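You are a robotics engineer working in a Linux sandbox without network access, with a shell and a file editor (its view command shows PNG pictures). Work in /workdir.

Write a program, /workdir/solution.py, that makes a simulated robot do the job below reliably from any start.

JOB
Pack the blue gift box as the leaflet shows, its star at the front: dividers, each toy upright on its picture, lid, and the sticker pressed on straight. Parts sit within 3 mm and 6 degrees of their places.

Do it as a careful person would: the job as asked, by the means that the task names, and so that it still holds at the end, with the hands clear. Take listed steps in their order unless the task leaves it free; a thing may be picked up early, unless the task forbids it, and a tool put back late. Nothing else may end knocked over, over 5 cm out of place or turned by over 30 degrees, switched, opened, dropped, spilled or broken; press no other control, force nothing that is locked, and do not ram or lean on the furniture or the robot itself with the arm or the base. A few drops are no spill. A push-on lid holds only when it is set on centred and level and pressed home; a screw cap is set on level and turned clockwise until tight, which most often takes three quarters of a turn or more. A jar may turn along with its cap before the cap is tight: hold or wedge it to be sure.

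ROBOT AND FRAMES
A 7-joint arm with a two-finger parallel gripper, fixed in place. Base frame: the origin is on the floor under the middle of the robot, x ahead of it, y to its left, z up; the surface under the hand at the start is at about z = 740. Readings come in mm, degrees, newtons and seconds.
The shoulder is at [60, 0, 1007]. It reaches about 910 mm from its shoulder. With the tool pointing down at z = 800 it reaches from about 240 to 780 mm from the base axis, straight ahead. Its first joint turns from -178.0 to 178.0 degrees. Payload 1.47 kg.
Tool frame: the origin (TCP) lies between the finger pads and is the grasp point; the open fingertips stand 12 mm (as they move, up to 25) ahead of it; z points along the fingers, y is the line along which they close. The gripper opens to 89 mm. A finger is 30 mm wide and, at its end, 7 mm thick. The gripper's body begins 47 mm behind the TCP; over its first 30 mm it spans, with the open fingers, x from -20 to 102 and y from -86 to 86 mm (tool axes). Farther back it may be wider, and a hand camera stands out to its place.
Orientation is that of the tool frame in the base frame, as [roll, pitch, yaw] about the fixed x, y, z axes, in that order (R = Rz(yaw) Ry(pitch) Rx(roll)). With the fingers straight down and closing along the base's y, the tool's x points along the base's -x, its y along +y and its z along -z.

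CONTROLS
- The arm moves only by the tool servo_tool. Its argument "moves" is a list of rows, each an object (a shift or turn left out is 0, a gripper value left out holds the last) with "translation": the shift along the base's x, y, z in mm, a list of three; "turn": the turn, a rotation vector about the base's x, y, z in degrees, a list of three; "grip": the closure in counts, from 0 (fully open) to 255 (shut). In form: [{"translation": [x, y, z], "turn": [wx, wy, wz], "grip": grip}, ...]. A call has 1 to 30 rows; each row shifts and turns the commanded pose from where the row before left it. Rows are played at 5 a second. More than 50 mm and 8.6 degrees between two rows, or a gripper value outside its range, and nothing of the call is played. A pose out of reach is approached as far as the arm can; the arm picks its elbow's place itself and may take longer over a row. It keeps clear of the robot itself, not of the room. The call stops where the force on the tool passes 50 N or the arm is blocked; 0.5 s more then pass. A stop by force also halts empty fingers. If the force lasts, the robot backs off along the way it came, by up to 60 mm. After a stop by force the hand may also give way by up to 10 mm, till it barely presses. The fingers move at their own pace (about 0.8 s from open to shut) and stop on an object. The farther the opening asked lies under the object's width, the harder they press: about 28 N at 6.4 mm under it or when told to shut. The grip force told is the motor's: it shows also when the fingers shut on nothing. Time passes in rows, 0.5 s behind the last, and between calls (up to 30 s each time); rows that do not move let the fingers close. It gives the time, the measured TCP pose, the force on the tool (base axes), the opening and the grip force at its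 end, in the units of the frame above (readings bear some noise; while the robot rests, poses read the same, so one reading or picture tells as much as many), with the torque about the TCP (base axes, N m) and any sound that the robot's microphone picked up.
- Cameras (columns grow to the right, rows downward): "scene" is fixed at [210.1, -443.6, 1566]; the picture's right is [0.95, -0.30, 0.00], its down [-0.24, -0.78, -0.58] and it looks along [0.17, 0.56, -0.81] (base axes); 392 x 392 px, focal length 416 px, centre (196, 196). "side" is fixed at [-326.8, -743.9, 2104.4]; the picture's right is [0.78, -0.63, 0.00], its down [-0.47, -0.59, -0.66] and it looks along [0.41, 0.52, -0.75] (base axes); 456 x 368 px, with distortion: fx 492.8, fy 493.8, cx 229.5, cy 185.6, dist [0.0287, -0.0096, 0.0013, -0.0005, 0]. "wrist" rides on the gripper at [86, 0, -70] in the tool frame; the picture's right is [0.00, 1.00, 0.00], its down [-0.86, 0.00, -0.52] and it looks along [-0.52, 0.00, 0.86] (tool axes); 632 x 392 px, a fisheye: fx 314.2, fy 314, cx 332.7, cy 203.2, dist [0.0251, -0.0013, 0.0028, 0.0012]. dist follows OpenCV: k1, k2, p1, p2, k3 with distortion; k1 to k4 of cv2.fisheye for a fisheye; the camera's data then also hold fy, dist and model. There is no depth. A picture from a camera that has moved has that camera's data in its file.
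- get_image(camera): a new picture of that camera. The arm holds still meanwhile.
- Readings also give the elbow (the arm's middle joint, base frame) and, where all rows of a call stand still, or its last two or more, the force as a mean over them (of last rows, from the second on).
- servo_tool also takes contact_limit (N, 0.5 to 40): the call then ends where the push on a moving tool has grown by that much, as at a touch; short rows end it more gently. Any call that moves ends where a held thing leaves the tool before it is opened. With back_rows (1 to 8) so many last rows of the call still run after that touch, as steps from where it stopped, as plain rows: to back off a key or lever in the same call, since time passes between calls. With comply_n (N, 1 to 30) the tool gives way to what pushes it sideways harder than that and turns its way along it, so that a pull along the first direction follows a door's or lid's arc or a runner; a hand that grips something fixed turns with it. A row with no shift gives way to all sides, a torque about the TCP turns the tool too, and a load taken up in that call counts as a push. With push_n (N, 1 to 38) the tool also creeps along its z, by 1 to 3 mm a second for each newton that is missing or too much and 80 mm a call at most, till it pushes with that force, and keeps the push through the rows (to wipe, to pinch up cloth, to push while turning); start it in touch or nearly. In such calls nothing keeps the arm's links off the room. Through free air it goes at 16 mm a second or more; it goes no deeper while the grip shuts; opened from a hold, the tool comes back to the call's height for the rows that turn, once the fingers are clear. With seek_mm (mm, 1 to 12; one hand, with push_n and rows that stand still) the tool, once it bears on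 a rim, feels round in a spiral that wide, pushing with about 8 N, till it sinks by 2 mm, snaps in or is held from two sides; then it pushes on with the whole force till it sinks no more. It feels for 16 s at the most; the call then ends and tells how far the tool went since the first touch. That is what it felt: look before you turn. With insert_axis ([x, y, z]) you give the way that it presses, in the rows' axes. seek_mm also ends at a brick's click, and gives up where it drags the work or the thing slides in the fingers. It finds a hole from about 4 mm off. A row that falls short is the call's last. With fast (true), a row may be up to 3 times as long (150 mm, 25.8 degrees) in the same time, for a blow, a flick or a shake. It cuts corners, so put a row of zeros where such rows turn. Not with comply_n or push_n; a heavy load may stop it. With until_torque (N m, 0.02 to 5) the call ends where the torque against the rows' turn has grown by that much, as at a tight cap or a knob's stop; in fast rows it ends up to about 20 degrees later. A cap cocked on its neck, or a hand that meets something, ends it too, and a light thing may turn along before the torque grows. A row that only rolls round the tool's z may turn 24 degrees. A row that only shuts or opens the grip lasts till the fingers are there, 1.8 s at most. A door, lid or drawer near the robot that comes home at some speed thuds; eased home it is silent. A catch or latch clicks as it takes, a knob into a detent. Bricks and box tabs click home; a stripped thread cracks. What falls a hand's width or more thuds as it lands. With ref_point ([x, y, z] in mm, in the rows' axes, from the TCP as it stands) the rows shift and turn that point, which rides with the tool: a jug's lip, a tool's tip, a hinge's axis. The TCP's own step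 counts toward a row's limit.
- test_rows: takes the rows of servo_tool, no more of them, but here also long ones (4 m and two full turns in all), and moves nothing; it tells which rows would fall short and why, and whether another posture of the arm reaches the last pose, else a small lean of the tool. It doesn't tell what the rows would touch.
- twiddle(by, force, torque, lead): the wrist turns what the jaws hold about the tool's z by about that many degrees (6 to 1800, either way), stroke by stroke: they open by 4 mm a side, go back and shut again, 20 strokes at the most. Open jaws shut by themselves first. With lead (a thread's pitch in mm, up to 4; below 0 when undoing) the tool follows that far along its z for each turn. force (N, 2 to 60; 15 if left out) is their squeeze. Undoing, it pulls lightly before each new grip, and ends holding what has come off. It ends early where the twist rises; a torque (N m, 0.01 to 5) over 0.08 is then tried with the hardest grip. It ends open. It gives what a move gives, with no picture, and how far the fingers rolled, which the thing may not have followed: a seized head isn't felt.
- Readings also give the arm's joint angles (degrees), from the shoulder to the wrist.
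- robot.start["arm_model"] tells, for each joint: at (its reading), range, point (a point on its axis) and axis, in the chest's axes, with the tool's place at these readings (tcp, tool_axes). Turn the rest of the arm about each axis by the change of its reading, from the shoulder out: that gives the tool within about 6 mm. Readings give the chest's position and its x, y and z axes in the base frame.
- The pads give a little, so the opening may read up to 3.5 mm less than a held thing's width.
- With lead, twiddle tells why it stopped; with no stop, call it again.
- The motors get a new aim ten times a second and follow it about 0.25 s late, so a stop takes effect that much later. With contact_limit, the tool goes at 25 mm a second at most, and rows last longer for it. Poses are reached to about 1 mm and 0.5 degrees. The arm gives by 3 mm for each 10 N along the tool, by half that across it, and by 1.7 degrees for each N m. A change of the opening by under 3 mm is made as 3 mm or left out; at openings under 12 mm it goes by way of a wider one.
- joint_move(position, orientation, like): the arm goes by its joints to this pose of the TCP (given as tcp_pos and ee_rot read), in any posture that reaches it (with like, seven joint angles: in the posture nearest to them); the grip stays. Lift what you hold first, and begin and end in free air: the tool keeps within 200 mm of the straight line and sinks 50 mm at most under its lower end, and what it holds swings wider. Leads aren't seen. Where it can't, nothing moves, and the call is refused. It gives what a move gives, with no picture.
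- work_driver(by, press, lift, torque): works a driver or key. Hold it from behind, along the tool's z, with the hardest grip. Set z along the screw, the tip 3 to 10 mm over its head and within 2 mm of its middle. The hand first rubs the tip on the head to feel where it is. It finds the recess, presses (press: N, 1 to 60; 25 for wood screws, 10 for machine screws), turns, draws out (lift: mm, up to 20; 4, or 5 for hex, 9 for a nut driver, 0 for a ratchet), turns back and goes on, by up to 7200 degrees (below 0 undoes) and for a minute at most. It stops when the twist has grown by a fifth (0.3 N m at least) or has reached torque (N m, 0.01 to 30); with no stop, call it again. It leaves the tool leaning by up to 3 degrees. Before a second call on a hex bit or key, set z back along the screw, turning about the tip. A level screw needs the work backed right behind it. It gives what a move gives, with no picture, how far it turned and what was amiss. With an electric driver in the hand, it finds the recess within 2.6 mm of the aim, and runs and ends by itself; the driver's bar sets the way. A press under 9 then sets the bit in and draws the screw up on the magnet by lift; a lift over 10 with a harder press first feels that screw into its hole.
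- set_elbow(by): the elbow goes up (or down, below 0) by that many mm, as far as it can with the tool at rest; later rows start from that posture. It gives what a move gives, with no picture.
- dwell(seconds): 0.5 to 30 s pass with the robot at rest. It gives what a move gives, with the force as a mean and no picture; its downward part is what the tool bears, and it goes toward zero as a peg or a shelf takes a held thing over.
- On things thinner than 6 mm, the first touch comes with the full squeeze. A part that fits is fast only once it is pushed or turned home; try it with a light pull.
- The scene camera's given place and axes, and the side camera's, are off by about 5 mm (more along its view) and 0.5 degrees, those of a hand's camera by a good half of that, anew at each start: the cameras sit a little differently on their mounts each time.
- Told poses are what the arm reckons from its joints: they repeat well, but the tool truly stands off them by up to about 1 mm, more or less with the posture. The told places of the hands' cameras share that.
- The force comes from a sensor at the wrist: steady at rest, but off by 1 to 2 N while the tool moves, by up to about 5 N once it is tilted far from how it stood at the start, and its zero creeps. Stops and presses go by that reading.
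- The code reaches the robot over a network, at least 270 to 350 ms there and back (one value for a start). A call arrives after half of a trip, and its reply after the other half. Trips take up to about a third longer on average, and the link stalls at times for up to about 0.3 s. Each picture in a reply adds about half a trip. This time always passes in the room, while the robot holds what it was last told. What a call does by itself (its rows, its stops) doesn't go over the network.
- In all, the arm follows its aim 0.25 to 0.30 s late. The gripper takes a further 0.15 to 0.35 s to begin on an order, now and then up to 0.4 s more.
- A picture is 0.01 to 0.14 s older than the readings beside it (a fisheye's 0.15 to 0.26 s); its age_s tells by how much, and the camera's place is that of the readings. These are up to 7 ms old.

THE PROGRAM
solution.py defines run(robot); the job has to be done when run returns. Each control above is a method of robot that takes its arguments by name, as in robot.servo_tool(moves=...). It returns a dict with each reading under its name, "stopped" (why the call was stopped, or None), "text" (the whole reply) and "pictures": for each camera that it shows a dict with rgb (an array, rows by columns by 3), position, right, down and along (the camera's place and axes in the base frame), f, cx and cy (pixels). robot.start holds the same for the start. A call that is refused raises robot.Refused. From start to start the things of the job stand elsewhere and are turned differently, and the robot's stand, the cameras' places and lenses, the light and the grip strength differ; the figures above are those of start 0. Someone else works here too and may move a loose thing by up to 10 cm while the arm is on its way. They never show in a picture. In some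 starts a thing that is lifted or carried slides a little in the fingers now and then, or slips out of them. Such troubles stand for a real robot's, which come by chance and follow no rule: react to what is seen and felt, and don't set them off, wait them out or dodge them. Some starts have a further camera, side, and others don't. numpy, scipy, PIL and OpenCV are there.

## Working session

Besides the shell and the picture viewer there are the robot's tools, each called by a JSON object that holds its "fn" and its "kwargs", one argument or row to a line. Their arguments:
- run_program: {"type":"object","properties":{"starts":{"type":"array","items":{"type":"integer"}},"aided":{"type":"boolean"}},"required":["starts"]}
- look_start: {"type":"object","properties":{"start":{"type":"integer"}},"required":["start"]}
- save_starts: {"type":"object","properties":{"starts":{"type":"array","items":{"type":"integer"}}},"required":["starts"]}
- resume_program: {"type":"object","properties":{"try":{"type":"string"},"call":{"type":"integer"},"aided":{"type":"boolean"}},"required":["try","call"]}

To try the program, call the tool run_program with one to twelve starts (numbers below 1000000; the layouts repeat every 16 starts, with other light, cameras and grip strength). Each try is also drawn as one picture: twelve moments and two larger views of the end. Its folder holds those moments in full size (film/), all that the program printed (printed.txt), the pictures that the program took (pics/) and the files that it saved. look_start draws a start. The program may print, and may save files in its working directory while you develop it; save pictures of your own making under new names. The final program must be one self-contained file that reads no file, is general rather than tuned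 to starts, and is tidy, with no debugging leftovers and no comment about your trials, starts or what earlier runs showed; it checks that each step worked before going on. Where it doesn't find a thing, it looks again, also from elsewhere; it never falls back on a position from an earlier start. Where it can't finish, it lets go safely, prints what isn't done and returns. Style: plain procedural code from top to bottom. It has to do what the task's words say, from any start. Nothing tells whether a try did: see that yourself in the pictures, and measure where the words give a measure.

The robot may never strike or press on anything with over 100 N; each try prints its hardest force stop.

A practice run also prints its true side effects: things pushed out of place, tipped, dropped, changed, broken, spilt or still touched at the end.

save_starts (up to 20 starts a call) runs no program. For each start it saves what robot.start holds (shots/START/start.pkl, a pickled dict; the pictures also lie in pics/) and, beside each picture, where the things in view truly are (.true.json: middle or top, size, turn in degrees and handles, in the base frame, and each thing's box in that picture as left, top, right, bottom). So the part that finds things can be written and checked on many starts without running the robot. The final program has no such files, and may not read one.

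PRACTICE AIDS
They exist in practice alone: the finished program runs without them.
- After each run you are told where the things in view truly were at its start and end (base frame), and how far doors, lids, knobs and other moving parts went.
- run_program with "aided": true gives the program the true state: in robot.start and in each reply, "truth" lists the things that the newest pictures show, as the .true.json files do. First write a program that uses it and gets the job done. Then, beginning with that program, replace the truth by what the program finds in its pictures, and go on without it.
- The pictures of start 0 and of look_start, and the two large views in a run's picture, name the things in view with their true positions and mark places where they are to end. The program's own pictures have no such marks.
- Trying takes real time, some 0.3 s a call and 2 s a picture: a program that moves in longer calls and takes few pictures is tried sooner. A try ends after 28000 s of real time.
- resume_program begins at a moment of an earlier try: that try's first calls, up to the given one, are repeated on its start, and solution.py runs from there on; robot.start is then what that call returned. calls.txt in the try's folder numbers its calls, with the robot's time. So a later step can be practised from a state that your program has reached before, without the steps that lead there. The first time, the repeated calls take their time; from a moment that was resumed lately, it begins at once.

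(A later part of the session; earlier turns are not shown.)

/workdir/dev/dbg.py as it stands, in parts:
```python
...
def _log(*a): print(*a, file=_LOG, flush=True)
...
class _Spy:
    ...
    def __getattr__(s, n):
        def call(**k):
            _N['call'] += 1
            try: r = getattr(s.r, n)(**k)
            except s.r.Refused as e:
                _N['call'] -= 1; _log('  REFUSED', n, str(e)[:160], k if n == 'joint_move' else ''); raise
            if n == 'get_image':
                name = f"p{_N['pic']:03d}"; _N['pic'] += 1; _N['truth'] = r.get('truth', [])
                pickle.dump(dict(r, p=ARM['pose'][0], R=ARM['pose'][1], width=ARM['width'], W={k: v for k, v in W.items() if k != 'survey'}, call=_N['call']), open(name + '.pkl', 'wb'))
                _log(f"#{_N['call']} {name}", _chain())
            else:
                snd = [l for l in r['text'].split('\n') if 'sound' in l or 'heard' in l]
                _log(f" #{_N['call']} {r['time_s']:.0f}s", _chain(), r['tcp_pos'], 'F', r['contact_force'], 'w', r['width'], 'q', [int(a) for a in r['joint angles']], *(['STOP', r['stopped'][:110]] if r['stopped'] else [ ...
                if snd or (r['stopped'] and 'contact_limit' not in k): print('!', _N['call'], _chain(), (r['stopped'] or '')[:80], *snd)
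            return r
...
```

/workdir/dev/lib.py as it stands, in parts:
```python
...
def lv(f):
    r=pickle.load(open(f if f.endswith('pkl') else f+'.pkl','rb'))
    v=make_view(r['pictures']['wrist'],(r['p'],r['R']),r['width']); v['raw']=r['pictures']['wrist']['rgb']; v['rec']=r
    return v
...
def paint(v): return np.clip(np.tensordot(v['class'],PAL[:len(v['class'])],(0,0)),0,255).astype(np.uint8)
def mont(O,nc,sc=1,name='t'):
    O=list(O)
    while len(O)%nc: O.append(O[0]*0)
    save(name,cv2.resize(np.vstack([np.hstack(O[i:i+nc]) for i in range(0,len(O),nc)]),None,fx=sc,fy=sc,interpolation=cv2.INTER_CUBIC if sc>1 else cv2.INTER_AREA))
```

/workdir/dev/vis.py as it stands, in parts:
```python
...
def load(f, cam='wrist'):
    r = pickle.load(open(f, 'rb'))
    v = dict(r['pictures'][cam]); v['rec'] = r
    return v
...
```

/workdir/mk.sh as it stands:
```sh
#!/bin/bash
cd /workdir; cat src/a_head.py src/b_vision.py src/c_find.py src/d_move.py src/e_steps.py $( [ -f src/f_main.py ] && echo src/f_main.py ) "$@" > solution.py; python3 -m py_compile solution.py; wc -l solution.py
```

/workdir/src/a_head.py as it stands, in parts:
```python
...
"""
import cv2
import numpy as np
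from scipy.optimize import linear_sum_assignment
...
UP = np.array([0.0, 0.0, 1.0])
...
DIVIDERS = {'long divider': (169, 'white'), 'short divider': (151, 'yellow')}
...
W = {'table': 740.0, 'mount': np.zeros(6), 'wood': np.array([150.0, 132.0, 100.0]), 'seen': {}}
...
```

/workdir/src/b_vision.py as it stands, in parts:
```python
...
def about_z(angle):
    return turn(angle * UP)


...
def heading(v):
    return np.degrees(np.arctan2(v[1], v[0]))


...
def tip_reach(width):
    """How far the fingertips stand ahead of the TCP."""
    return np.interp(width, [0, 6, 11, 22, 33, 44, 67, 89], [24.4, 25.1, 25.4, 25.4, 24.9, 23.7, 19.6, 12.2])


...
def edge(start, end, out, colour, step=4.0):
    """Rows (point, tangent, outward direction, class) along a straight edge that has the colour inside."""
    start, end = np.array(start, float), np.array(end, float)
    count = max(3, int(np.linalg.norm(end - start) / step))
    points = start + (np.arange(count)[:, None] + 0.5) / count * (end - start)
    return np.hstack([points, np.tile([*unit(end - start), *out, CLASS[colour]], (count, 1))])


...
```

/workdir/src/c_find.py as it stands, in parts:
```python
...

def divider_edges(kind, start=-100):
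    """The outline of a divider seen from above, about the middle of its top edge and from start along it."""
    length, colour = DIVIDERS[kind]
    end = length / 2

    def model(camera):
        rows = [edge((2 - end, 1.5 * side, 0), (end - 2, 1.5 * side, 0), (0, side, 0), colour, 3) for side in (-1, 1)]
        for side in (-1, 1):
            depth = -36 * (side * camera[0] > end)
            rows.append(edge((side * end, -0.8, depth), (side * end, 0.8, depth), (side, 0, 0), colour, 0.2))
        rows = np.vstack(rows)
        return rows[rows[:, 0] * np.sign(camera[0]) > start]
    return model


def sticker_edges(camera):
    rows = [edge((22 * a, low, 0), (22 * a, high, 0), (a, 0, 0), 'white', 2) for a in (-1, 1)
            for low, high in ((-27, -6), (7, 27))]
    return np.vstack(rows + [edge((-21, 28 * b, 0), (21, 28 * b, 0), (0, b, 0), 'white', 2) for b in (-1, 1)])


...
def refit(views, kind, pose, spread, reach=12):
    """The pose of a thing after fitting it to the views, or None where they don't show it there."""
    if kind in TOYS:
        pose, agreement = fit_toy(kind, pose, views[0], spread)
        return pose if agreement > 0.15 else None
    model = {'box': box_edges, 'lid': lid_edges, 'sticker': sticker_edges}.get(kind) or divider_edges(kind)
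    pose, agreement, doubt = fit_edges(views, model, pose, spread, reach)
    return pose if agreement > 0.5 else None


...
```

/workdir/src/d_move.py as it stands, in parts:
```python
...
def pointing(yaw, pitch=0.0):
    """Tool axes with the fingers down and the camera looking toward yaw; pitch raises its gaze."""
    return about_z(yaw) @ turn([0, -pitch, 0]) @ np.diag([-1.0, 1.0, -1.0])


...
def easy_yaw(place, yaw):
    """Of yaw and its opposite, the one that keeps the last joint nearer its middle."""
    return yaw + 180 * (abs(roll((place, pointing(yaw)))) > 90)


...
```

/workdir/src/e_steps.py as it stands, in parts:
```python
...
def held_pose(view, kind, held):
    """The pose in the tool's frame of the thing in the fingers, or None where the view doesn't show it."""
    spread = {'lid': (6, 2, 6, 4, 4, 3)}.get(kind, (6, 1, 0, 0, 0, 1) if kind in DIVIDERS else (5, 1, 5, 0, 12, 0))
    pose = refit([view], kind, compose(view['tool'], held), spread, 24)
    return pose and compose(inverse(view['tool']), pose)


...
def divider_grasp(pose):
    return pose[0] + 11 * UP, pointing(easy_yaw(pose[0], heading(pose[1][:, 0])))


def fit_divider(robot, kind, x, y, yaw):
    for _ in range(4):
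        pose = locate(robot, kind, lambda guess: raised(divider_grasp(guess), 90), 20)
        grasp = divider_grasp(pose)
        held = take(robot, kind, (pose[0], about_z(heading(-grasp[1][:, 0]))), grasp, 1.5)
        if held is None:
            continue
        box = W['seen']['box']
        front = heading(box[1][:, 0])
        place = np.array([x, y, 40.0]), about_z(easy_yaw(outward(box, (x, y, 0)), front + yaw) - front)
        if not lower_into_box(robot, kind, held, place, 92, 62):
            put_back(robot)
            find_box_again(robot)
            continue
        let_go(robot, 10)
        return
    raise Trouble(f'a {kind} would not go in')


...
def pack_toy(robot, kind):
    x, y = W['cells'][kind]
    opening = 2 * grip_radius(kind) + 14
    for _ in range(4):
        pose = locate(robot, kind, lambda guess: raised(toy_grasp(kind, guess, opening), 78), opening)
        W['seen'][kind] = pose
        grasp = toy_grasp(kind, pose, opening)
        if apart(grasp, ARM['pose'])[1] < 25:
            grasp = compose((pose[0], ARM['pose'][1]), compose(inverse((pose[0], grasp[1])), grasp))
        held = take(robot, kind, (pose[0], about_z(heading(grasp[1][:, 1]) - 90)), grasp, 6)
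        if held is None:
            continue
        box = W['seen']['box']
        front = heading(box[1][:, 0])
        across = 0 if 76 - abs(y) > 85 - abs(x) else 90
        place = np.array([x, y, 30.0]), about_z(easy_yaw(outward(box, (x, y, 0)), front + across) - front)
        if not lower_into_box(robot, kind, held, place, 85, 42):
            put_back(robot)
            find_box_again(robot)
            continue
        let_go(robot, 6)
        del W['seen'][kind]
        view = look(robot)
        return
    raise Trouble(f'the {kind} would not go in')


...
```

View /workdir/v/t.png

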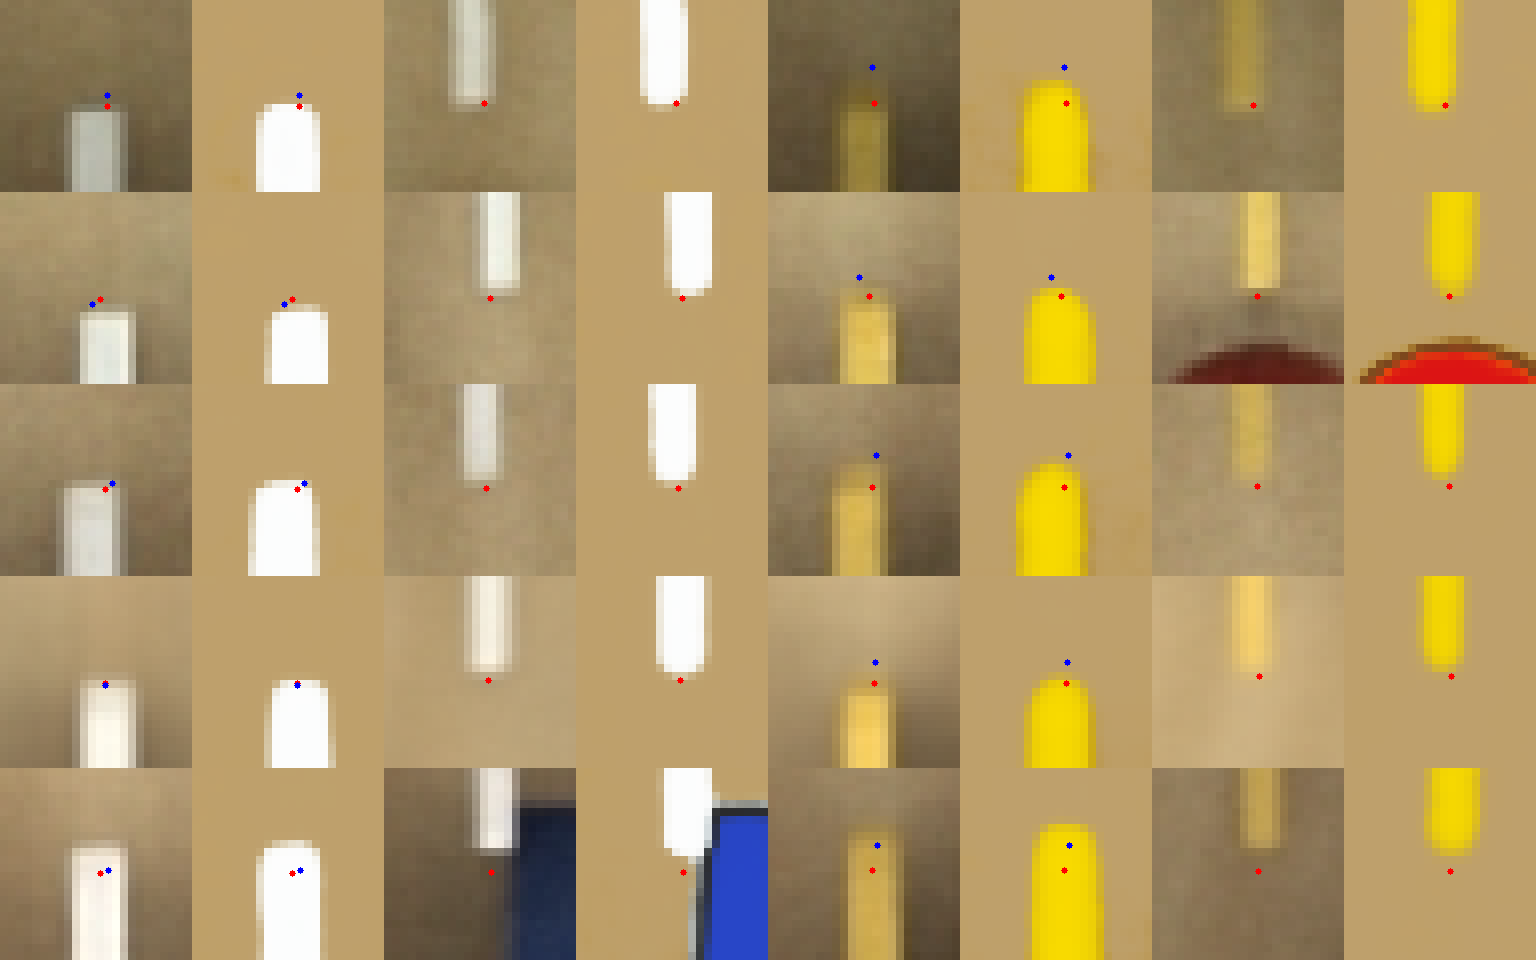

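```bash
cd /workdir; python3 - <<'E'
s=open('src/c_find.py').read()
a=s.index('def divider_edges'); b=s.index('def sticker_edges')
s=s[:a]+'''def divider_edges(kind, camera):
    """The rim of a divider's top edge, about the middle of that edge. From close by, only the camera's end of it."""
    length, colour = DIVIDERS[kind]
    end = length / 2
    rows = [edge((1 - end, 1.5 * side, 0), (end - 1, 1.5 * side, 0), (0, side, 0), colour, 2) for side in (-1, 1)]
    rows += [edge((side * end, -0.8, 0), (side * end, 0.8, 0), (side, 0, 0), colour, 0.16) for side in (-1, 1)]
    rows = np.vstack(rows)
    return rows if camera[2] > 130 else rows[rows[:, 0] * np.sign(camera[0]) > end - 10]


'''+s[b:]
s=s.replace('''    model = {'box': box_edges, 'lid': lid_edges, 'sticker': sticker_edges}.get(kind) or divider_edges(kind)
''','''    model = {'box': box_edges, 'lid': lid_edges, 'sticker': sticker_edges}.get(kind, partial(divider_edges, kind))
''')
open('src/c_find.py','w').write(s)
s=open('src/a_head.py').read()
s=s.replace('import cv2\n','from functools import partial\n\nimport cv2\n')
open('src/a_head.py','w').write(s)
s=open('src/e_steps.py').read()
s=s.replace('''    return pose[0] + 11 * UP, pointing(easy_yaw(pose[0], heading(pose[1][:, 0])))''','''    axes = pointing(easy_yaw(pose[0], heading(pose[1][:, 0])), -12)
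    return pose[0] - 13 * UP - tip_reach(3) * axes[:, 2], axes''')
s=s.replace('''(pose[0], about_z(heading(-grasp[1][:, 0])))''','''(pose[0], about_z(heading(grasp[1][:, 1]) - 90))''')
s=s.replace("(6, 1, 0, 0, 0, 1) if kind in DIVIDERS","(6, 1, 0, 0, 0, 0) if kind in DIVIDERS")
open('src/e_steps.py','w').write(s)
s=open('dev/dbg.py').read()
s=s.replace("r['stopped'][:110]]","r['stopped'][:14]]").replace("                if snd or","                if r['stopped'] and not _N.get('shown'): _N['shown'] = 1; _log(r['text'][:1500])\n                if snd or")
open('dev/dbg.py','w').write(s)
E
./mk.sh dev/dbg.py
```

```text
973 solution.py
```

{"fn": "run_program", "kwargs": {
  "starts": [0],
  "aided": true
}}

```text
start 0: the program crashed; ended at 367 s after 206 calls; force stops 0; side effects: none; picture: runs/014_start0/film.png
truly, at the start (base frame, mm): toy gift box middle [479.0, 163.0, 771.0], turned -89.0 degrees; long divider middle [356.0, 451.0, 763.0], turned -77.0 degrees; short divider middle [323.0, 444.0, 763.0], turned -77.0 degrees; long divider middle [423.0, 466.0, 763.0], turned -77.0 degrees; short divider middle [390.0, 459.0, 763.0], turned -77.0 degrees; wooden skittle middle [333.0, -241.0, 766.0], turned -172.0 degrees; wooden tree middle [415.0, -26.0, 766.0], turned -120.0 degrees; wooden rocket middle [562.0, -111.0, 766.0], turned -168.0 degrees; wooden bell middle [590.0, 23.0, 766.0], turned 13.0 degrees; wooden lighthouse middle [356.0, 197.0, 766.0], turned 69.0 degrees; wooden toadstool middle [279.0, 25.0, 766.0], turned -101.0 degrees; wooden drum middle [290.0, 252.0, 763.0], turned -27.0 degrees; wooden cupcake middle [349.0, 280.0, 766.0], turned -160.0 degrees; wooden tower middle [391.0, -210.0, 766.0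], turned -69.0 degrees; ribboned lid middle [547.0, 405.0, 762.0], turned -90.0 degrees; gift sticker middle [610.0, -116.0, 816.0], turned -96.0 degrees
truly, at the end (base frame, mm): toy gift box middle [480.0, 162.0, 771.0], turned -88.0 degrees; long divider middle [505.0, 163.0, 762.0], turned -88.0 degrees; short divider middle [482.0, 134.0, 762.0], turned -178.0 degrees; long divider middle [456.0, 161.0, 762.0], turned -88.0 degrees; short divider middle [480.0, 189.0, 762.0], turned -178.0 degrees; wooden skittle middle [333.0, -241.0, 766.0], turned -172.0 degrees; wooden tree middle [415.0, -26.0, 766.0], turned -120.0 degrees; wooden rocket middle [562.0, -111.0, 766.0], turned -168.0 degrees; wooden bell middle [590.0, 23.0, 766.0], turned 13.0 degrees; wooden lighthouse middle [356.0, 197.0, 766.0], turned 69.0 degrees; wooden toadstool middle [279.0, 25.0, 766.0], turned -101.0 degrees; wooden drum middle [290.0, 252.0, 763.0], turned -27.0 degrees; wooden cupcake middle [349.0, 280.0, 766.0], turned -160.0 degrees; wooden tower middle [391.0, -210.0, 766.0], turned -69.0 degrees; ribboned lid middle [547.0, 405.0, 762.0], turned -90.0 degrees; gift sticker middle [610.0, -116.0, 816.0], turned -96.0 degrees
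cpu 37 pics 43
Traceback (most recent call last):
  File "solution.py", line 972, in run
    try: _run(_Spy(robot))
         ~~~~^^^^^^^^^^^^^
  File "solution.py", line 917, in run
    pack_toy(robot, kind)
    ~~~~~~~~^^^^^^^^^^^^^
  File "solution.py", line 846, in pack_toy
    pose = locate(robot, kind, lambda guess: raised(toy_grasp(kind, guess, opening), 78), opening)
  File "solution.py", line 668, in locate
    raise Trouble(f'the {kind} was not found')
<run_path>.Trouble: the rocket was not found
```

```bash
cd /workdir; sed -n '44,400p' runs/014_start0/log.txt | cut -c1-200 | sed 's/ q \[.*\]//' | head -230 | grep -v 'swing\|move<travel'
```

```text
    seek tower [([391.0, -212.0], 1.08), ([391.0, -212.0], 0.83), ([390.0, -210.0], 0.73)]
    seek long divider [([354.0, 453.0], 0.8), ([420.0, 471.0], 0.72)]
 #32 68s grip<locate<fit_divider [469.6, 108.0, 930.4] F [-0.2, 0.2, -0.2] w 19.9
#35 p012 look<look_from<locate
    refit long divider [355.5 451.  780.8] [  0.    0.  102.8] d [-2.3 -1.1  0. ] q 1.00 TRUE [356.0, 451.0, 763.0] -77.0 tilt 0
 #36 76s move<take<fit_divider [357.7, 447.0, 820.6] F [-0.3, -0.2, -0.2] w 19.9
 #37 78s move<take<fit_divider [356.4, 445.6, 791.8] F [-0.2, -0.4, -0.1] w 19.9
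 #38 80s grip<take<fit_divider [356.2, 445.5, 791.5] F [-0.3, -0.4, 0.1] w 2.7
 #39 81s move<lift<take [356.4, 445.6, 821.6] F [-0.3, -0.2, -0.3] w 2.7
 #40 83s move<take<fit_divider [356.7, 445.3, 866.7] F [-0.3, 0.0, -0.4] w 2.7
#44 p013 look<look_from<lower_into_box
    refit long divider [501.3 161.8 871.5] [  0.3  -0.1 -88.8] d [-0.1 -1.4  0. ] q 1.00 TRUE [503.0, 162.0, 854.0] -88.0 tilt 0
    held_pose long divider [ 3.1  0.  11.6] [-179.7   12.2 -179.6] -> [ 3.2 -1.4 11.7] [-179.7   12.2 -179.6]
    refit box [478.3 162.9 739.8] [  0.    0.  -88.7] d [-0.1  0.3  0. ] q 0.98 TRUE [479.0, 163.0, 771.0] -89.0 tilt 0
 #45 91s move<lower_into_box<fit_divider [504.8, 157.9, 860.9] F [-0.2, -0.5, -0.1] w 2.7
 #46 92s move<settle<lower_into_box [504.0, 158.3, 852.2] F [0.2, -0.4, -0.1] w 2.7
 #47 94s move<settle<lower_into_box [505.8, 157.9, 853.1] F [-0.4, -0.3, -0.4] w 2.7
 #48 95s move<settle<lower_into_box [504.1, 157.0, 851.8] F [-0.2, 0.0, -0.3] w 2.7
 #49 96s move<settle<lower_into_box [504.2, 158.6, 852.7] F [-0.2, -0.2, -0.2] w 2.7
 #50 99s move<lift<lower_into_box [504.9, 158.9, 825.0] F [-0.2, 0.0, 0.1] w 2.7 STOP stopped in row
time_s: 98.6
tcp_pos: [504.9, 158.9, 825.0]
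ee_rot: [179.9, -12.1, 92.0]
contact_force: [-0.2, 0.0, 0.1]
wrist_torque: [-0.01, -0.01, -0.01]
width: 2.7
grasp_force: 24.8
joint angles: [20.0, 11.4, -4.0, 129.5, 20.6, 37.8, -92.2]
elbow: [164.0, 34.1, 1284.0]
joints allow a turn about the tool's z of: [290.0, -90.0]
chest position: [0.0, -0.0, 1007.1]
chest axes: [[1.0, 0.0, 0.0], [0.0, 1.0, 0.0], [0.0, 0.0, 1.0]]
stopped in row 9: the force on the tool changed by as much as was asked; the commanded pose now lies on the row's line, as far along as the tool got
 #51 100s move<lift<lower_into_box [504.7, 158.3, 861.1] F [-0.4, -0.4, -0.2] w 2.7
#53 p014 look<look_from<lower_into_box
    refit long divider [502.7 163.6 871.5] [ -0.2   0.1 -88.9] d [-0.2 -0.  -0. ] q 1.00 TRUE [504.0, 164.0, 854.0] -89.0 tilt 1
    held_pose long divider [ 3.2 -1.4 11.7] [-179.7   12.2 -179.6] -> [ 3.4 -1.4 11.7] [-179.7   12.2 -179.6]
    refit box [478.6 163.4 739.8] [  0.    0.  -88.7] d [-0.5  0.3  0. ] q 0.98 TRUE [479.0, 163.0, 771.0] -89.0 tilt 0
 #54 104s move<lower_into_box<fit_divider [504.8, 158.8, 860.9] F [0.1, 0.2, -0.3] w 2.7
 #55 105s move<settle<lower_into_box [504.2, 157.6, 852.2] F [-0.1, -0.1, -0.1] w 2.7
 #56 106s move<settle<lower_into_box [505.9, 158.5, 852.5] F [-0.5, -0.3, 0.0] w 2.7
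 #57 107s move<settle<lower_into_box [504.8, 158.3, 852.4] F [0.0, -0.3, 0.0] w 2.7
 #58 108s move<settle<lower_into_box [504.5, 157.6, 852.5] F [-0.1, -0.6, -0.1] w 2.7
 #59 112s move<lift<lower_into_box [505.0, 158.7, 798.6] F [0.0, -0.1, -0.3] w 2.7
 #60 114s move<lift<lower_into_box [505.3, 158.8, 790.9] F [-0.1, -0.2, 1.5] w 2.7 STOP stopped in row
 #61 116s grip<let_go<fit_divider [505.2, 158.5, 790.8] F [0.0, -0.2, -0.1] w 12.8
 #62 118s move<lift<let_go [504.7, 157.9, 819.1] F [-0.3, -0.3, -0.3] w 12.8
 #63 119s move<let_go<fit_divider [504.6, 157.7, 868.9] F [-0.2, -0.1, 0.0] w 12.8
    seek long divider [([354.0, 453.0], 0.8), ([420.0, 471.0], 0.72)]
 #64 124s grip<locate<fit_divider [504.7, 157.9, 868.5] F [-0.2, 0.1, -0.1] w 19.9
#68 p015 look<look_from<locate
    refit long divider None d None q 0.00 TRUE [421.0, 466.0, 763.0] -77.0 tilt 0
 #69 130s grip<locate<fit_divider [356.3, 447.5, 882.3] F [-0.1, -0.2, -0.3] w 19.9
#71 p016 look<look_from<locate
    refit long divider [420.7 465.9 780.8] [  0.    0.  103.5] d [-5.1  0.5  0. ] q 1.00 TRUE [421.0, 466.0, 763.0] -77.0 tilt 0
 #72 134s move<take<fit_divider [421.8, 461.7, 820.8] F [-0.1, -0.5, -0.1] w 19.9
 #73 136s move<take<fit_divider [421.6, 460.5, 791.6] F [-0.1, -0.4, 0.0] w 19.9
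 #74 137s grip<take<fit_divider [421.8, 460.5, 791.7] F [0.1, -0.1, 0.0] w 2.7
 #75 139s move<lift<take [422.1, 459.8, 821.6] F [-0.2, 0.1, -0.1] w 2.7
 #76 141s move<take<fit_divider [421.6, 459.5, 865.8] F [-0.5, -0.3, -0.5] w 2.7
#80 p017 look<look_from<lower_into_box
    refit long divider [454.  163.2 871.5] [  0.    0.1 -88.6] d [ 0.6 -0.2 -0. ] q 0.94 TRUE [454.0, 163.0, 854.0] -89.0 tilt 0
    held_pose long divider [ 3.1  0.  11.8] [-180.    12.1  179.6] -> [ 2.5 -0.2 11.7] [-180.    12.1  179.6]
    refit box [480.1 163.1 739.8] [  0.    0.  -88.4] d [0.3 1.5 0. ] q 0.95 TRUE [481.0, 163.0, 771.0] -89.0 tilt 0
 #81 147s move<lower_into_box<fit_divider [455.8, 157.1, 861.1] F [-0.4, -0.6, -0.1] w 2.7
 #82 148s move<settle<lower_into_box [455.7, 157.3, 852.6] F [-0.3, 0.0, -0.1] w 2.7
 #83 152s move<lift<lower_into_box [456.1, 157.7, 797.8] F [-0.2, -0.1, -0.2] w 2.7
 #84 155s move<lift<lower_into_box [456.1, 158.0, 790.7] F [-0.3, -0.6, 0.6] w 2.7 STOP stopped in row
 #85 156s grip<let_go<fit_divider [456.1, 158.0, 790.7] F [-0.3, -0.2, 0.0] w 12.8
 #86 158s move<lift<let_go [455.6, 157.0, 818.4] F [0.0, -0.6, 0.0] w 12.8
 #87 159s move<let_go<fit_divider [455.3, 157.3, 868.4] F [-0.2, -0.4, -0.2] w 12.8
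    seek short divider [([321.0, 441.0], 0.79), ([387.0, 456.0], 0.71), ([480.0, -663.0], 0.57)]
 #88 164s grip<locate<fit_divider [456.0, 157.5, 868.7] F [-0.2, -0.2, -0.2] w 19.9
#92 p018 look<look_from<locate
    refit short divider [320.2 443.1 780.8] [  0.    0.  103.4] d [2.3 0.3 0. ] q 0.94 TRUE [321.0, 444.0, 763.0] -77.0 tilt 0
 #93 171s move<take<fit_divider [320.8, 437.7, 819.5] F [-0.5, -0.3, -0.2] w 19.9
 #94 173s move<take<fit_divider [321.0, 438.8, 792.8] F [-0.2, -0.3, 0.0] w 19.9
 #95 175s grip<take<fit_divider [321.2, 438.7, 792.9] F [-0.1, -0.2, -0.1] w 2.7
 #96 176s move<lift<take [321.6, 439.1, 822.8] F [-0.4, -0.2, -0.3] w 2.7
 #97 178s move<take<fit_divider [321.8, 438.6, 867.7] F [-0.5, -0.3, -0.3] w 2.7
#101 p019 look<look_from<lower_into_box
    refit short divider [480.7 136.  871.3] [   0.1    0.1 -178.2] d [-0.2 -0.1 -0. ] q 1.00 TRUE [481.0, 135.0, 854.0] -178.0 tilt 1
    held_pose short divider [ 1.9 -0.  12.8] [ 179.5   12.2 -179.9] -> [ 2.1 -0.1 12.9] [ 179.5   12.2 -179.9]
    refit box [480.4 163.2 739.8] [  0.    0.  -88.5] d [-0.1  0.2  0. ] q 0.98 TRUE [481.0, 163.0, 771.0] -89.0 tilt 0
 #102 185s move<lower_into_box<fit_divider [476.6, 135.3, 862.2] F [0.3, -0.2, 0.3] w 2.7
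 #103 186s move<settle<lower_into_box [476.7, 135.2, 853.8] F [0.2, -0.2, 0.3] w 2.7
 #104 190s move<lift<lower_into_box [476.4, 135.3, 799.2] F [0.2, 0.0, 0.0] w 2.7
 #105 193s move<lift<lower_into_box [476.8, 135.3, 792.0] F [0.2, -0.1, 0.6] w 2.7 STOP stopped in row
 #106 194s grip<let_go<fit_divider [476.8, 135.3, 792.0] F [0.3, -0.1, 0.1] w 12.8
 #107 196s move<lift<let_go [476.4, 135.3, 819.5] F [0.1, -0.2, 0.1] w 12.8
 #108 197s move<let_go<fit_divider [476.8, 136.2, 870.1] F [0.4, 0.0, -0.1] w 12.8
    seek short divider [([321.0, 441.0], 0.79), ([387.0, 456.0], 0.71), ([480.0, -663.0], 0.57)]
 #109 202s grip<locate<fit_divider [476.8, 136.0, 869.8] F [0.5, -0.2, 0.0] w 19.9
#113 p020 look<look_from<locate
    refit short divider None d None q 0.00 TRUE [387.0, 459.0, 763.0] -77.0 tilt 0
 #114 209s grip<locate<fit_divider [322.4, 435.4, 882.7] F [-0.3, -0.3, -0.2] w 19.9
#116 p021 look<look_from<locate
    refit short divider [386.7 458.4 780.8] [  0.    0.  103.5] d [ 2.4 -0.2  0. ] q 1.00 TRUE [387.0, 459.0, 763.0] -77.0 tilt 0
 #117 214s move<take<fit_divider [386.5, 453.5, 819.8] F [-0.5, -0.2, -0.1] w 19.9
 #118 216s move<take<fit_divider [388.3, 453.4, 791.8] F [-0.1, 0.0, -0.1] w 19.9
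 #119 218s grip<take<fit_divider [388.5, 453.4, 792.2] F [-0.3, 0.0, 0.1] w 2.7
 #120 219s move<lift<take [388.8, 453.4, 822.4] F [-0.5, 0.0, -0.4] w 2.7
 #121 222s move<take<fit_divider [388.7, 453.7, 866.6] F [-0.4, -0.1, -0.2] w 2.7
#125 p022 look<look_from<lower_into_box
    refit short divider [479.6 191.4 871.7] [   0.     0.  -178.5] d [-0.1 -0.8  0. ] q 1.00 TRUE [480.0, 190.0, 854.0] -178.0 tilt 0
    held_pose short divider [ 2.8 -0.  12.3] [-180.    12.2 -179.5] -> [ 2.9 -0.8 12.3] [-180.    12.2 -179.5]
    refit box [480.7 162.7 739.8] [  0.    0.  -88.1] d [0.5 0.3 0. ] q 0.98 TRUE [481.0, 163.0, 771.0] -88.0 tilt 0
 #126 230s move<lower_into_box<fit_divider [474.4, 189.9, 861.9] F [0.5, -0.1, 0.2] w 2.7
 #127 232s move<settle<lower_into_box [474.8, 190.0, 853.4] F [0.3, -0.1, 0.0] w 2.7
 #128 233s move<settle<lower_into_box [474.4, 188.8, 853.5] F [0.2, -0.2, 0.2] w 2.7
 #129 234s move<settle<lower_into_box [474.6, 190.2, 853.2] F [-0.1, -0.2, 0.1] w 2.7
 #130 235s move<settle<lower_into_box [473.9, 188.9, 853.1] F [0.2, -0.1, 0.0] w 2.7
 #131 239s move<lift<lower_into_box [473.5, 188.8, 798.2] F [0.2, -0.2, 0.4] w 2.7
 #132 241s move<lift<lower_into_box [473.8, 189.0, 791.2] F [-0.1, -0.4, 1.2] w 2.7 STOP stopped in row
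 #133 243s grip<let_go<fit_divider [473.9, 189.2, 791.2] F [0.2, -0.1, 0.2] w 12.8
 #134 245s move<lift<let_go [473.9, 188.9, 818.9] F [0.2, -0.1, 0.2] w 12.8
 #135 246s move<let_go<fit_divider [473.4, 188.8, 869.2] F [0.5, 0.0, -0.1] w 12.8
 #136 248s grip<locate<pack_toy [473.7, 188.9, 869.1] F [0.4, 0.2, 0.0] w 35.9
#140 p023 look<look_from<locate
    refit rocket None d None q -0.64 TRUE [562.0, -111.0, 766.0] -168.0 tilt 0
 #141 256s grip<guesses<locate [563.4, -113.1, 879.0] F [0.1, -0.1, 0.1] w 88.8
#144 p024 look<look_from<guesses
#146 p025 look<look_from<guesses
    seek rocket [([562.0, -110.0], 0.56), ([562.0, -110.0], 0.54), ([330.0, -240.0], 0.49)]
 #147 270s grip<locate<pack_toy [557.8, -127.8, 970.1] F [0.3, -0.3, -0.1] w 36.8
#150 p026 look<look_from<locate
    refit rocket None d None q -0.64 TRUE [562.0, -111.0, 766.0] -168.0 tilt 0
 #151 277s grip<survey<guesses [561.3, -110.0, 879.3] F [-0.3, 0.0, -0.2] w 88.8
#154 p027 look<look_from<survey
#156 p028 look<look_from<survey
#159 p029 look<look_from<survey
#162 p030 look<look_from<survey
#165 p031 look<look_from<survey
#168 p032 look<look_from<survey
    seek rocket [([564.0, -113.0], 0.85), ([325.0, -242.0], 0.4)]
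 #169 307s grip<locate<pack_toy [-87.0, 404.3, 1054.5] F [-0.8, 0.0, 0.2] w 35.9
#173 p033 look<look_from<locate
    refit rocket None d None q -0.65 TRUE [562.0, -111.0, 766.0] -168.0 tilt 0
 #174 315s grip<locate<pack_toy [564.2, -111.9, 879.5] F [-0.1, -0.1, 0.0] w 35.9
#178 p034 look<look_from<locate
    refit rocket None d None q -0.22 TRUE [562.0, -111.0, 766.0] -168.0 tilt 0
 #179 322s grip<survey<guesses [325.8, -242.7, 879.9] F [-0.1, -0.1, -0.3] w 88.4
#182 p035 look<look_from<survey
#185 p036 look<look_from<survey
#187 p037 look<look_from<survey
#189 p038 look<look_from<survey
#192 p039 look<look_from<survey
  REFUSED joint_move it found no way there; nothing moved {'position': [-131.5312802623744, 526.2278676401088, 1054.7725640242293], 'orientation': [180.0, -9.99999999999999, 19.99999999999999], 'like'
#195 p040 look<look_from<survey
    seek rocket [([562.0, -108.0], 0.64), ([327.0, -233.0], 0.39), ([414.0, 99.0], 0.37)]
 #196 350s grip<locate<pack_toy [-131.2, 526.3, 1054.8] F [0.1, -0.1, 0.2] w 35.9
#200 p041 look<look_from<locate
    refit rocket None d None q -0.63 TRUE [562.0, -111.0, 766.0] -168.0 tilt 0
 #201 360s grip<locate<pack_toy [561.0, -107.7, 880.0] F [-0.5, 0.1, 0.0] w 35.9
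#205 p042 look<look_from<locate
    refit rocket None d None q -0.21 TRUE [562.0, -111.0, 766.0] -168.0 tilt 0
```

```bash
cd /workdir/dev; cat > pv.py <<'E'
from lib import *
# usage: pv.py scale crop|0 run/name ... : raw and class map side by side
sc=float(sys.argv[1]); c=[int(a) for a in sys.argv[2].split(',')] if ',' in sys.argv[2] else [0,0,632,392]
O=[]
for n in sys.argv[3:]:
    f='../runs/'+n; W.update(pickle.load(open(f+'.pkl','rb')).get('W',{})); v=lv(f)
    O+=[v['raw'][c[1]:c[3],c[0]:c[2]],paint(v)[c[1]:c[3],c[0]:c[2]]]
mont(O,2 if c[2]-c[0]>300 else 4 if c[2]-c[0]>150 else 6,sc)
E
python3 pv.py 1.2 0 014_start0/p023 014_start0/p013 014_start0/p017
```

```text
(no output)
```

View /workdir/v/t.png

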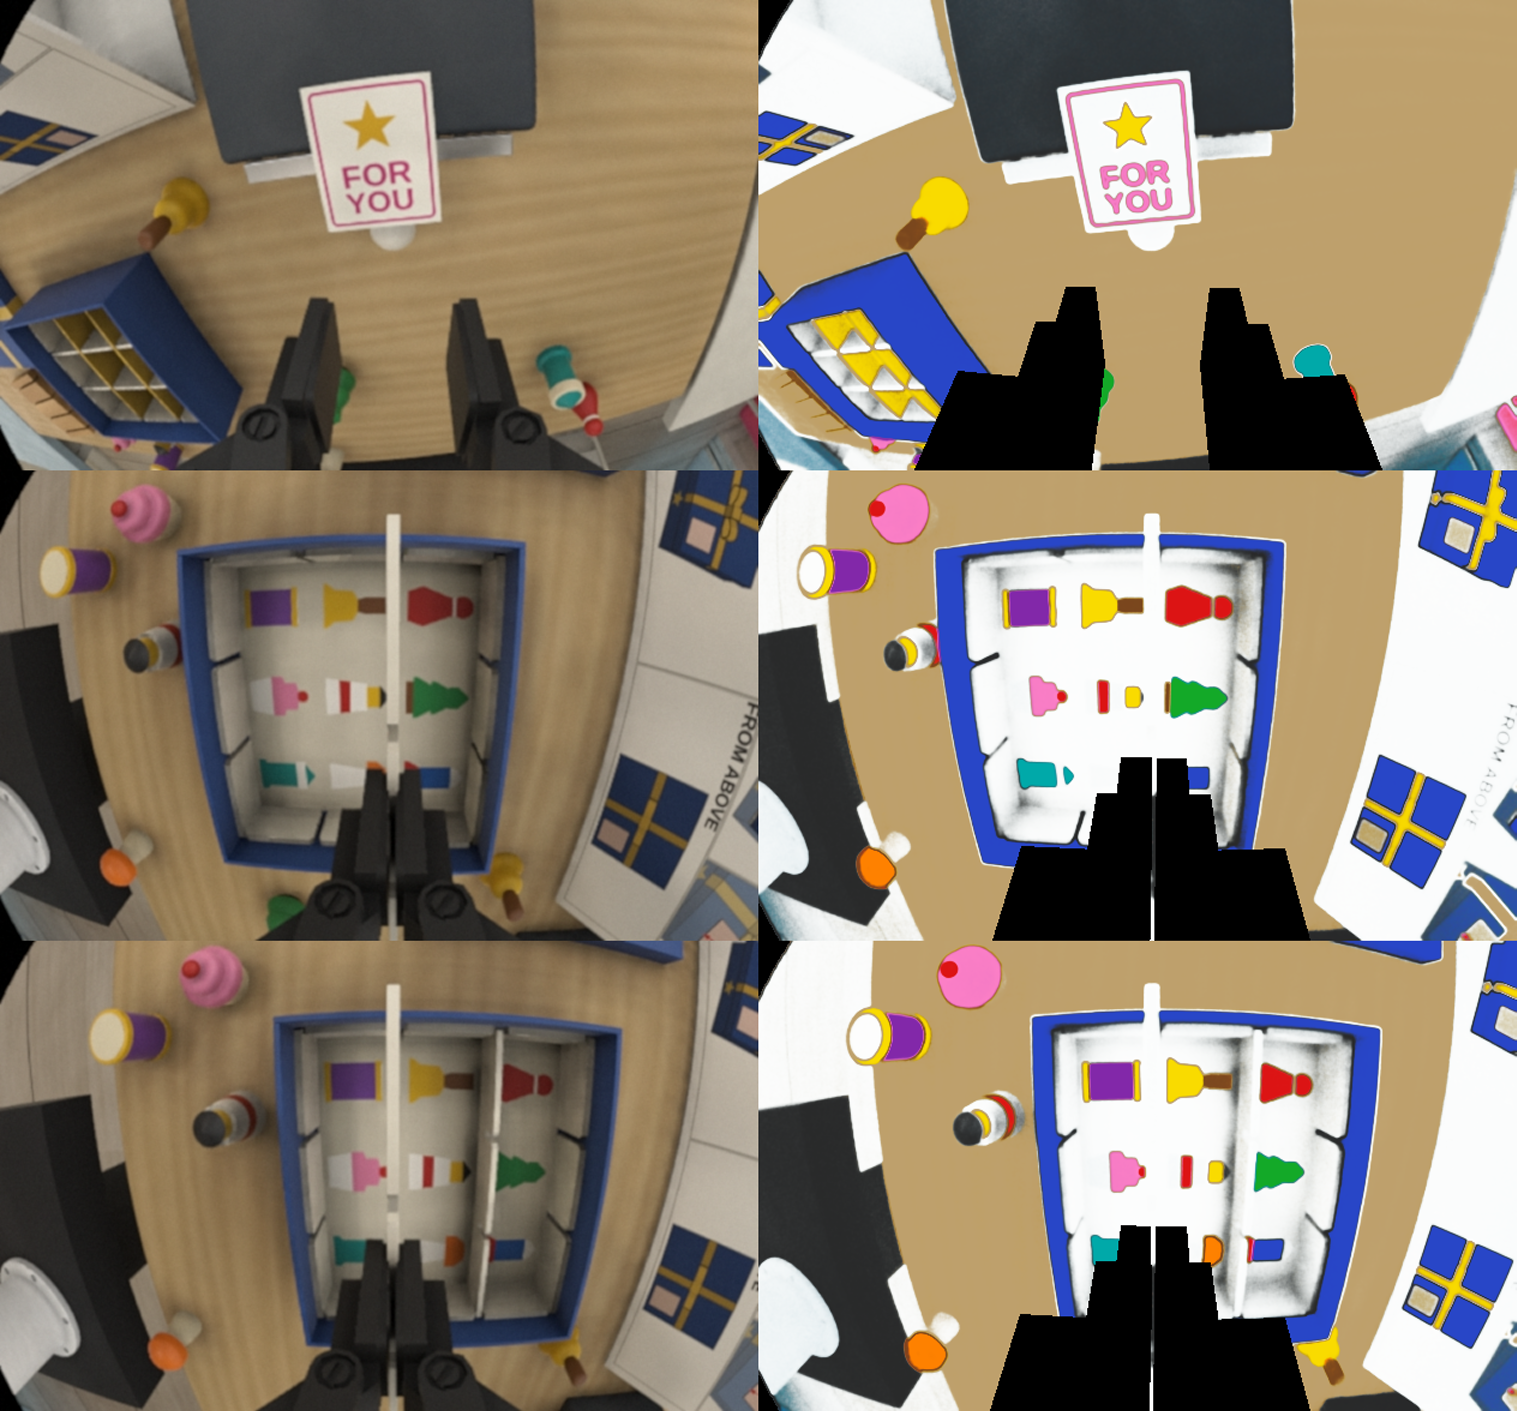

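```bash
cd /workdir; cat > solution.py <<'E'
import numpy as np
np.set_printoptions(precision=1, suppress=True, linewidth=200)
def run(robot):
    r=robot.servo_tool(moves=[{'translation':[10,-30,-30]}]*5); p0=np.array(r['tcp_pos'])
    def seq(name,f,n=16,**k):
        o=[]
        for i in range(n):
            r=robot.servo_tool(moves=f(i),**k); o.append(np.r_[np.array(r['tcp_pos'])-p0, r['ee_rot'][1]])
        print(name); print(np.array(o).T)
    seq('zero',lambda i:[{}],6)
    seq('updown',lambda i:[{'translation':[0,0,8*(-1)**i]}],20)
    seq('updown limit',lambda i:[{'translation':[0,0,8*(-1)**i]}],20,contact_limit=8)
    seq('tiny',lambda i:[{'translation':[0.3,0,0]}],20)
    seq('tiny limit',lambda i:[{'translation':[-0.3,0,0]}],20,contact_limit=8)
E
```

```text
(no output)
```

{"fn": "run_program", "kwargs": {
  "starts": [0]
}}

```text
start 0: the program ran to its end; ended at 102 s after 87 calls; force stops 0; side effects: none; picture: runs/015_start0/film.png
truly, at the start (base frame, mm): toy gift box middle [479.0, 163.0, 771.0], turned -89.0 degrees; long divider middle [356.0, 451.0, 763.0], turned -77.0 degrees; short divider middle [323.0, 444.0, 763.0], turned -77.0 degrees; long divider middle [423.0, 466.0, 763.0], turned -77.0 degrees; short divider middle [390.0, 459.0, 763.0], turned -77.0 degrees; wooden skittle middle [333.0, -241.0, 766.0], turned -172.0 degrees; wooden tree middle [415.0, -26.0, 766.0], turned -120.0 degrees; wooden rocket middle [562.0, -111.0, 766.0], turned -168.0 degrees; wooden bell middle [590.0, 23.0, 766.0], turned 13.0 degrees; wooden lighthouse middle [356.0, 197.0, 766.0], turned 69.0 degrees; wooden toadstool middle [279.0, 25.0, 766.0], turned -101.0 degrees; wooden drum middle [290.0, 252.0,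 763.0], turned -27.0 degrees; wooden cupcake middle [349.0, 280.0, 766.0], turned -160.0 degrees; wooden tower middle [391.0, -210.0, 766.0], turned -69.0 degrees; ribboned lid middle [547.0, 405.0, 762.0], turned -90.0 degrees; gift sticker middle [610.0, -116.0, 816.0], turned -96.0 degrees
truly, at the end (base frame, mm): toy gift box middle [479.0, 163.0, 771.0], turned -89.0 degrees; long divider middle [356.0, 451.0, 763.0], turned -77.0 degrees; short divider middle [323.0, 444.0, 763.0], turned -77.0 degrees; long divider middle [423.0, 466.0, 763.0], turned -77.0 degrees; short divider middle [390.0, 459.0, 763.0], turned -77.0 degrees; wooden skittle middle [333.0, -241.0, 766.0], turned -172.0 degrees; wooden tree middle [415.0, -26.0, 766.0], turned -120.0 degrees; wooden rocket middle [562.0, -111.0, 766.0], turned -168.0 degrees; wooden bell middle [590.0, 23.0, 766.0], turned 13.0 degrees; wooden lighthouse middle [356.0, 197.0, 766.0], turned 69.0 degrees; wooden toadstool middle [279.0, 25.0, 766.0], turned -101.0 degrees; wooden drum middle [290.0, 252.0, 763.0], turned -27.0 degrees; wooden cupcake middle [349.0, 280.0, 766.0], turned -160.0 degrees; wooden tower middle [391.0, -210.0, 766.0], turned -69.0 degrees; ribboned lid middle [547.0, 405.0, 762.0], turned -90.0 degrees; gift sticker middle [610.0, -116.0, 816.0], turned -96.0 degrees
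zero
[[-0.2 -0.3 -0.3 -0.3 -0.3 -0.3]
 [ 0.5  0.5  0.5  0.5  0.5  0.5]
 [ 0.1  0.   0.   0.   0.   0. ]
 [ 0.   0.   0.   0.   0.   0. ]]
updown
[[-0.5  0.1 -0.5  0.2  0.1  0.4  0.1  0.5  0.   0.4  0.   0.4  0.1  0.1 -0.3  0.3  0.1  0.4 -0.2  0.2]
 [ 0.2  0.7  0.5  0.7  0.6  0.8  0.5  1.   0.8 -0.1  0.8  0.   0.9  0.7  0.5  0.7  0.7  0.6  0.2  0.4]
 [ 6.8 -0.5  7.7 -0.6  7.1 -0.5  7.4 -0.5  7.1 -0.5  7.1 -0.4  6.9 -0.6  7.1 -0.7  7.4 -0.6  7.3 -0.8]
 [ 0.   0.   0.   0.   0.   0.   0.   0.   0.   0.   0.   0.   0.   0.   0.   0.   0.   0.   0.   0. ]]
updown limit
[[ 0.1  0.5  0.2  0.4  0.   0.7  0.   0.3  0.   0.6  0.4  0.6  0.2  0.4  0.1  0.5  0.2  0.5  0.1  0.5]
 [ 0.3  0.6  0.6  0.6  0.6  0.7  0.6  0.4  0.2  0.3  0.3  0.5  0.6  0.6  0.4  0.3  0.2  0.5  0.4  0.4]
 [ 6.9 -0.7  7.2 -0.6  7.5 -1.   7.4 -0.7  7.  -0.7  7.  -0.8  7.4 -1.1  7.6 -1.   7.7 -0.5  7.1 -1. ]
 [ 0.   0.   0.   0.   0.   0.   0.   0.   0.   0.   0.   0.   0.   0.   0.   0.   0.   0.   0.   0. ]]
tiny
[[ 0.4  0.4  1.6  1.4  1.4  2.2  2.   2.   3.1  3.1  3.1  4.1  4.   4.   4.   5.2  5.1  5.1  6.4  6.2]
 [ 0.4  0.4  0.2  0.5  0.5  0.   0.3  0.3 -0.2 -0.1 -0.1  0.8  0.8  0.8  0.7  0.2  0.2  0.2  0.   0.3]
 [-0.8 -0.9 -0.8 -0.8 -0.8 -0.9 -0.8 -0.8 -1.  -0.9 -0.9 -0.8 -0.7 -0.7 -0.7 -0.8 -0.8 -0.9 -0.7 -0.7]
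 [ 0.   0.   0.   0.   0.   0.   0.   0.   0.   0.   0.   0.   0.   0.   0.   0.   0.   0.   0.   0. ]]
tiny limit
[[ 6.2  6.2  5.1  5.2  5.2  4.2  4.2  4.2  4.2  2.9  3.   3.   1.9  1.9  1.9  1.9  0.9  1.   1.   0.2]
 [ 0.3  0.3  0.6  0.5  0.5  0.9  1.   1.   1.   0.3  0.3  0.3  0.5  0.5  0.5  0.5  0.9  0.6  0.6  1. ]
 [-0.7 -0.7 -1.  -0.9 -0.9 -0.9 -0.8 -0.8 -0.8 -0.8 -0.9 -0.9 -0.8 -0.9 -0.9 -0.9 -0.8 -0.8 -0.8 -0.7]
 [ 0.   0.   0.   0.   0.   0.   0.   0.   0.   0.   0.   0.   0.   0.   0.   0.   0.   0.   0.   0. ]]
```

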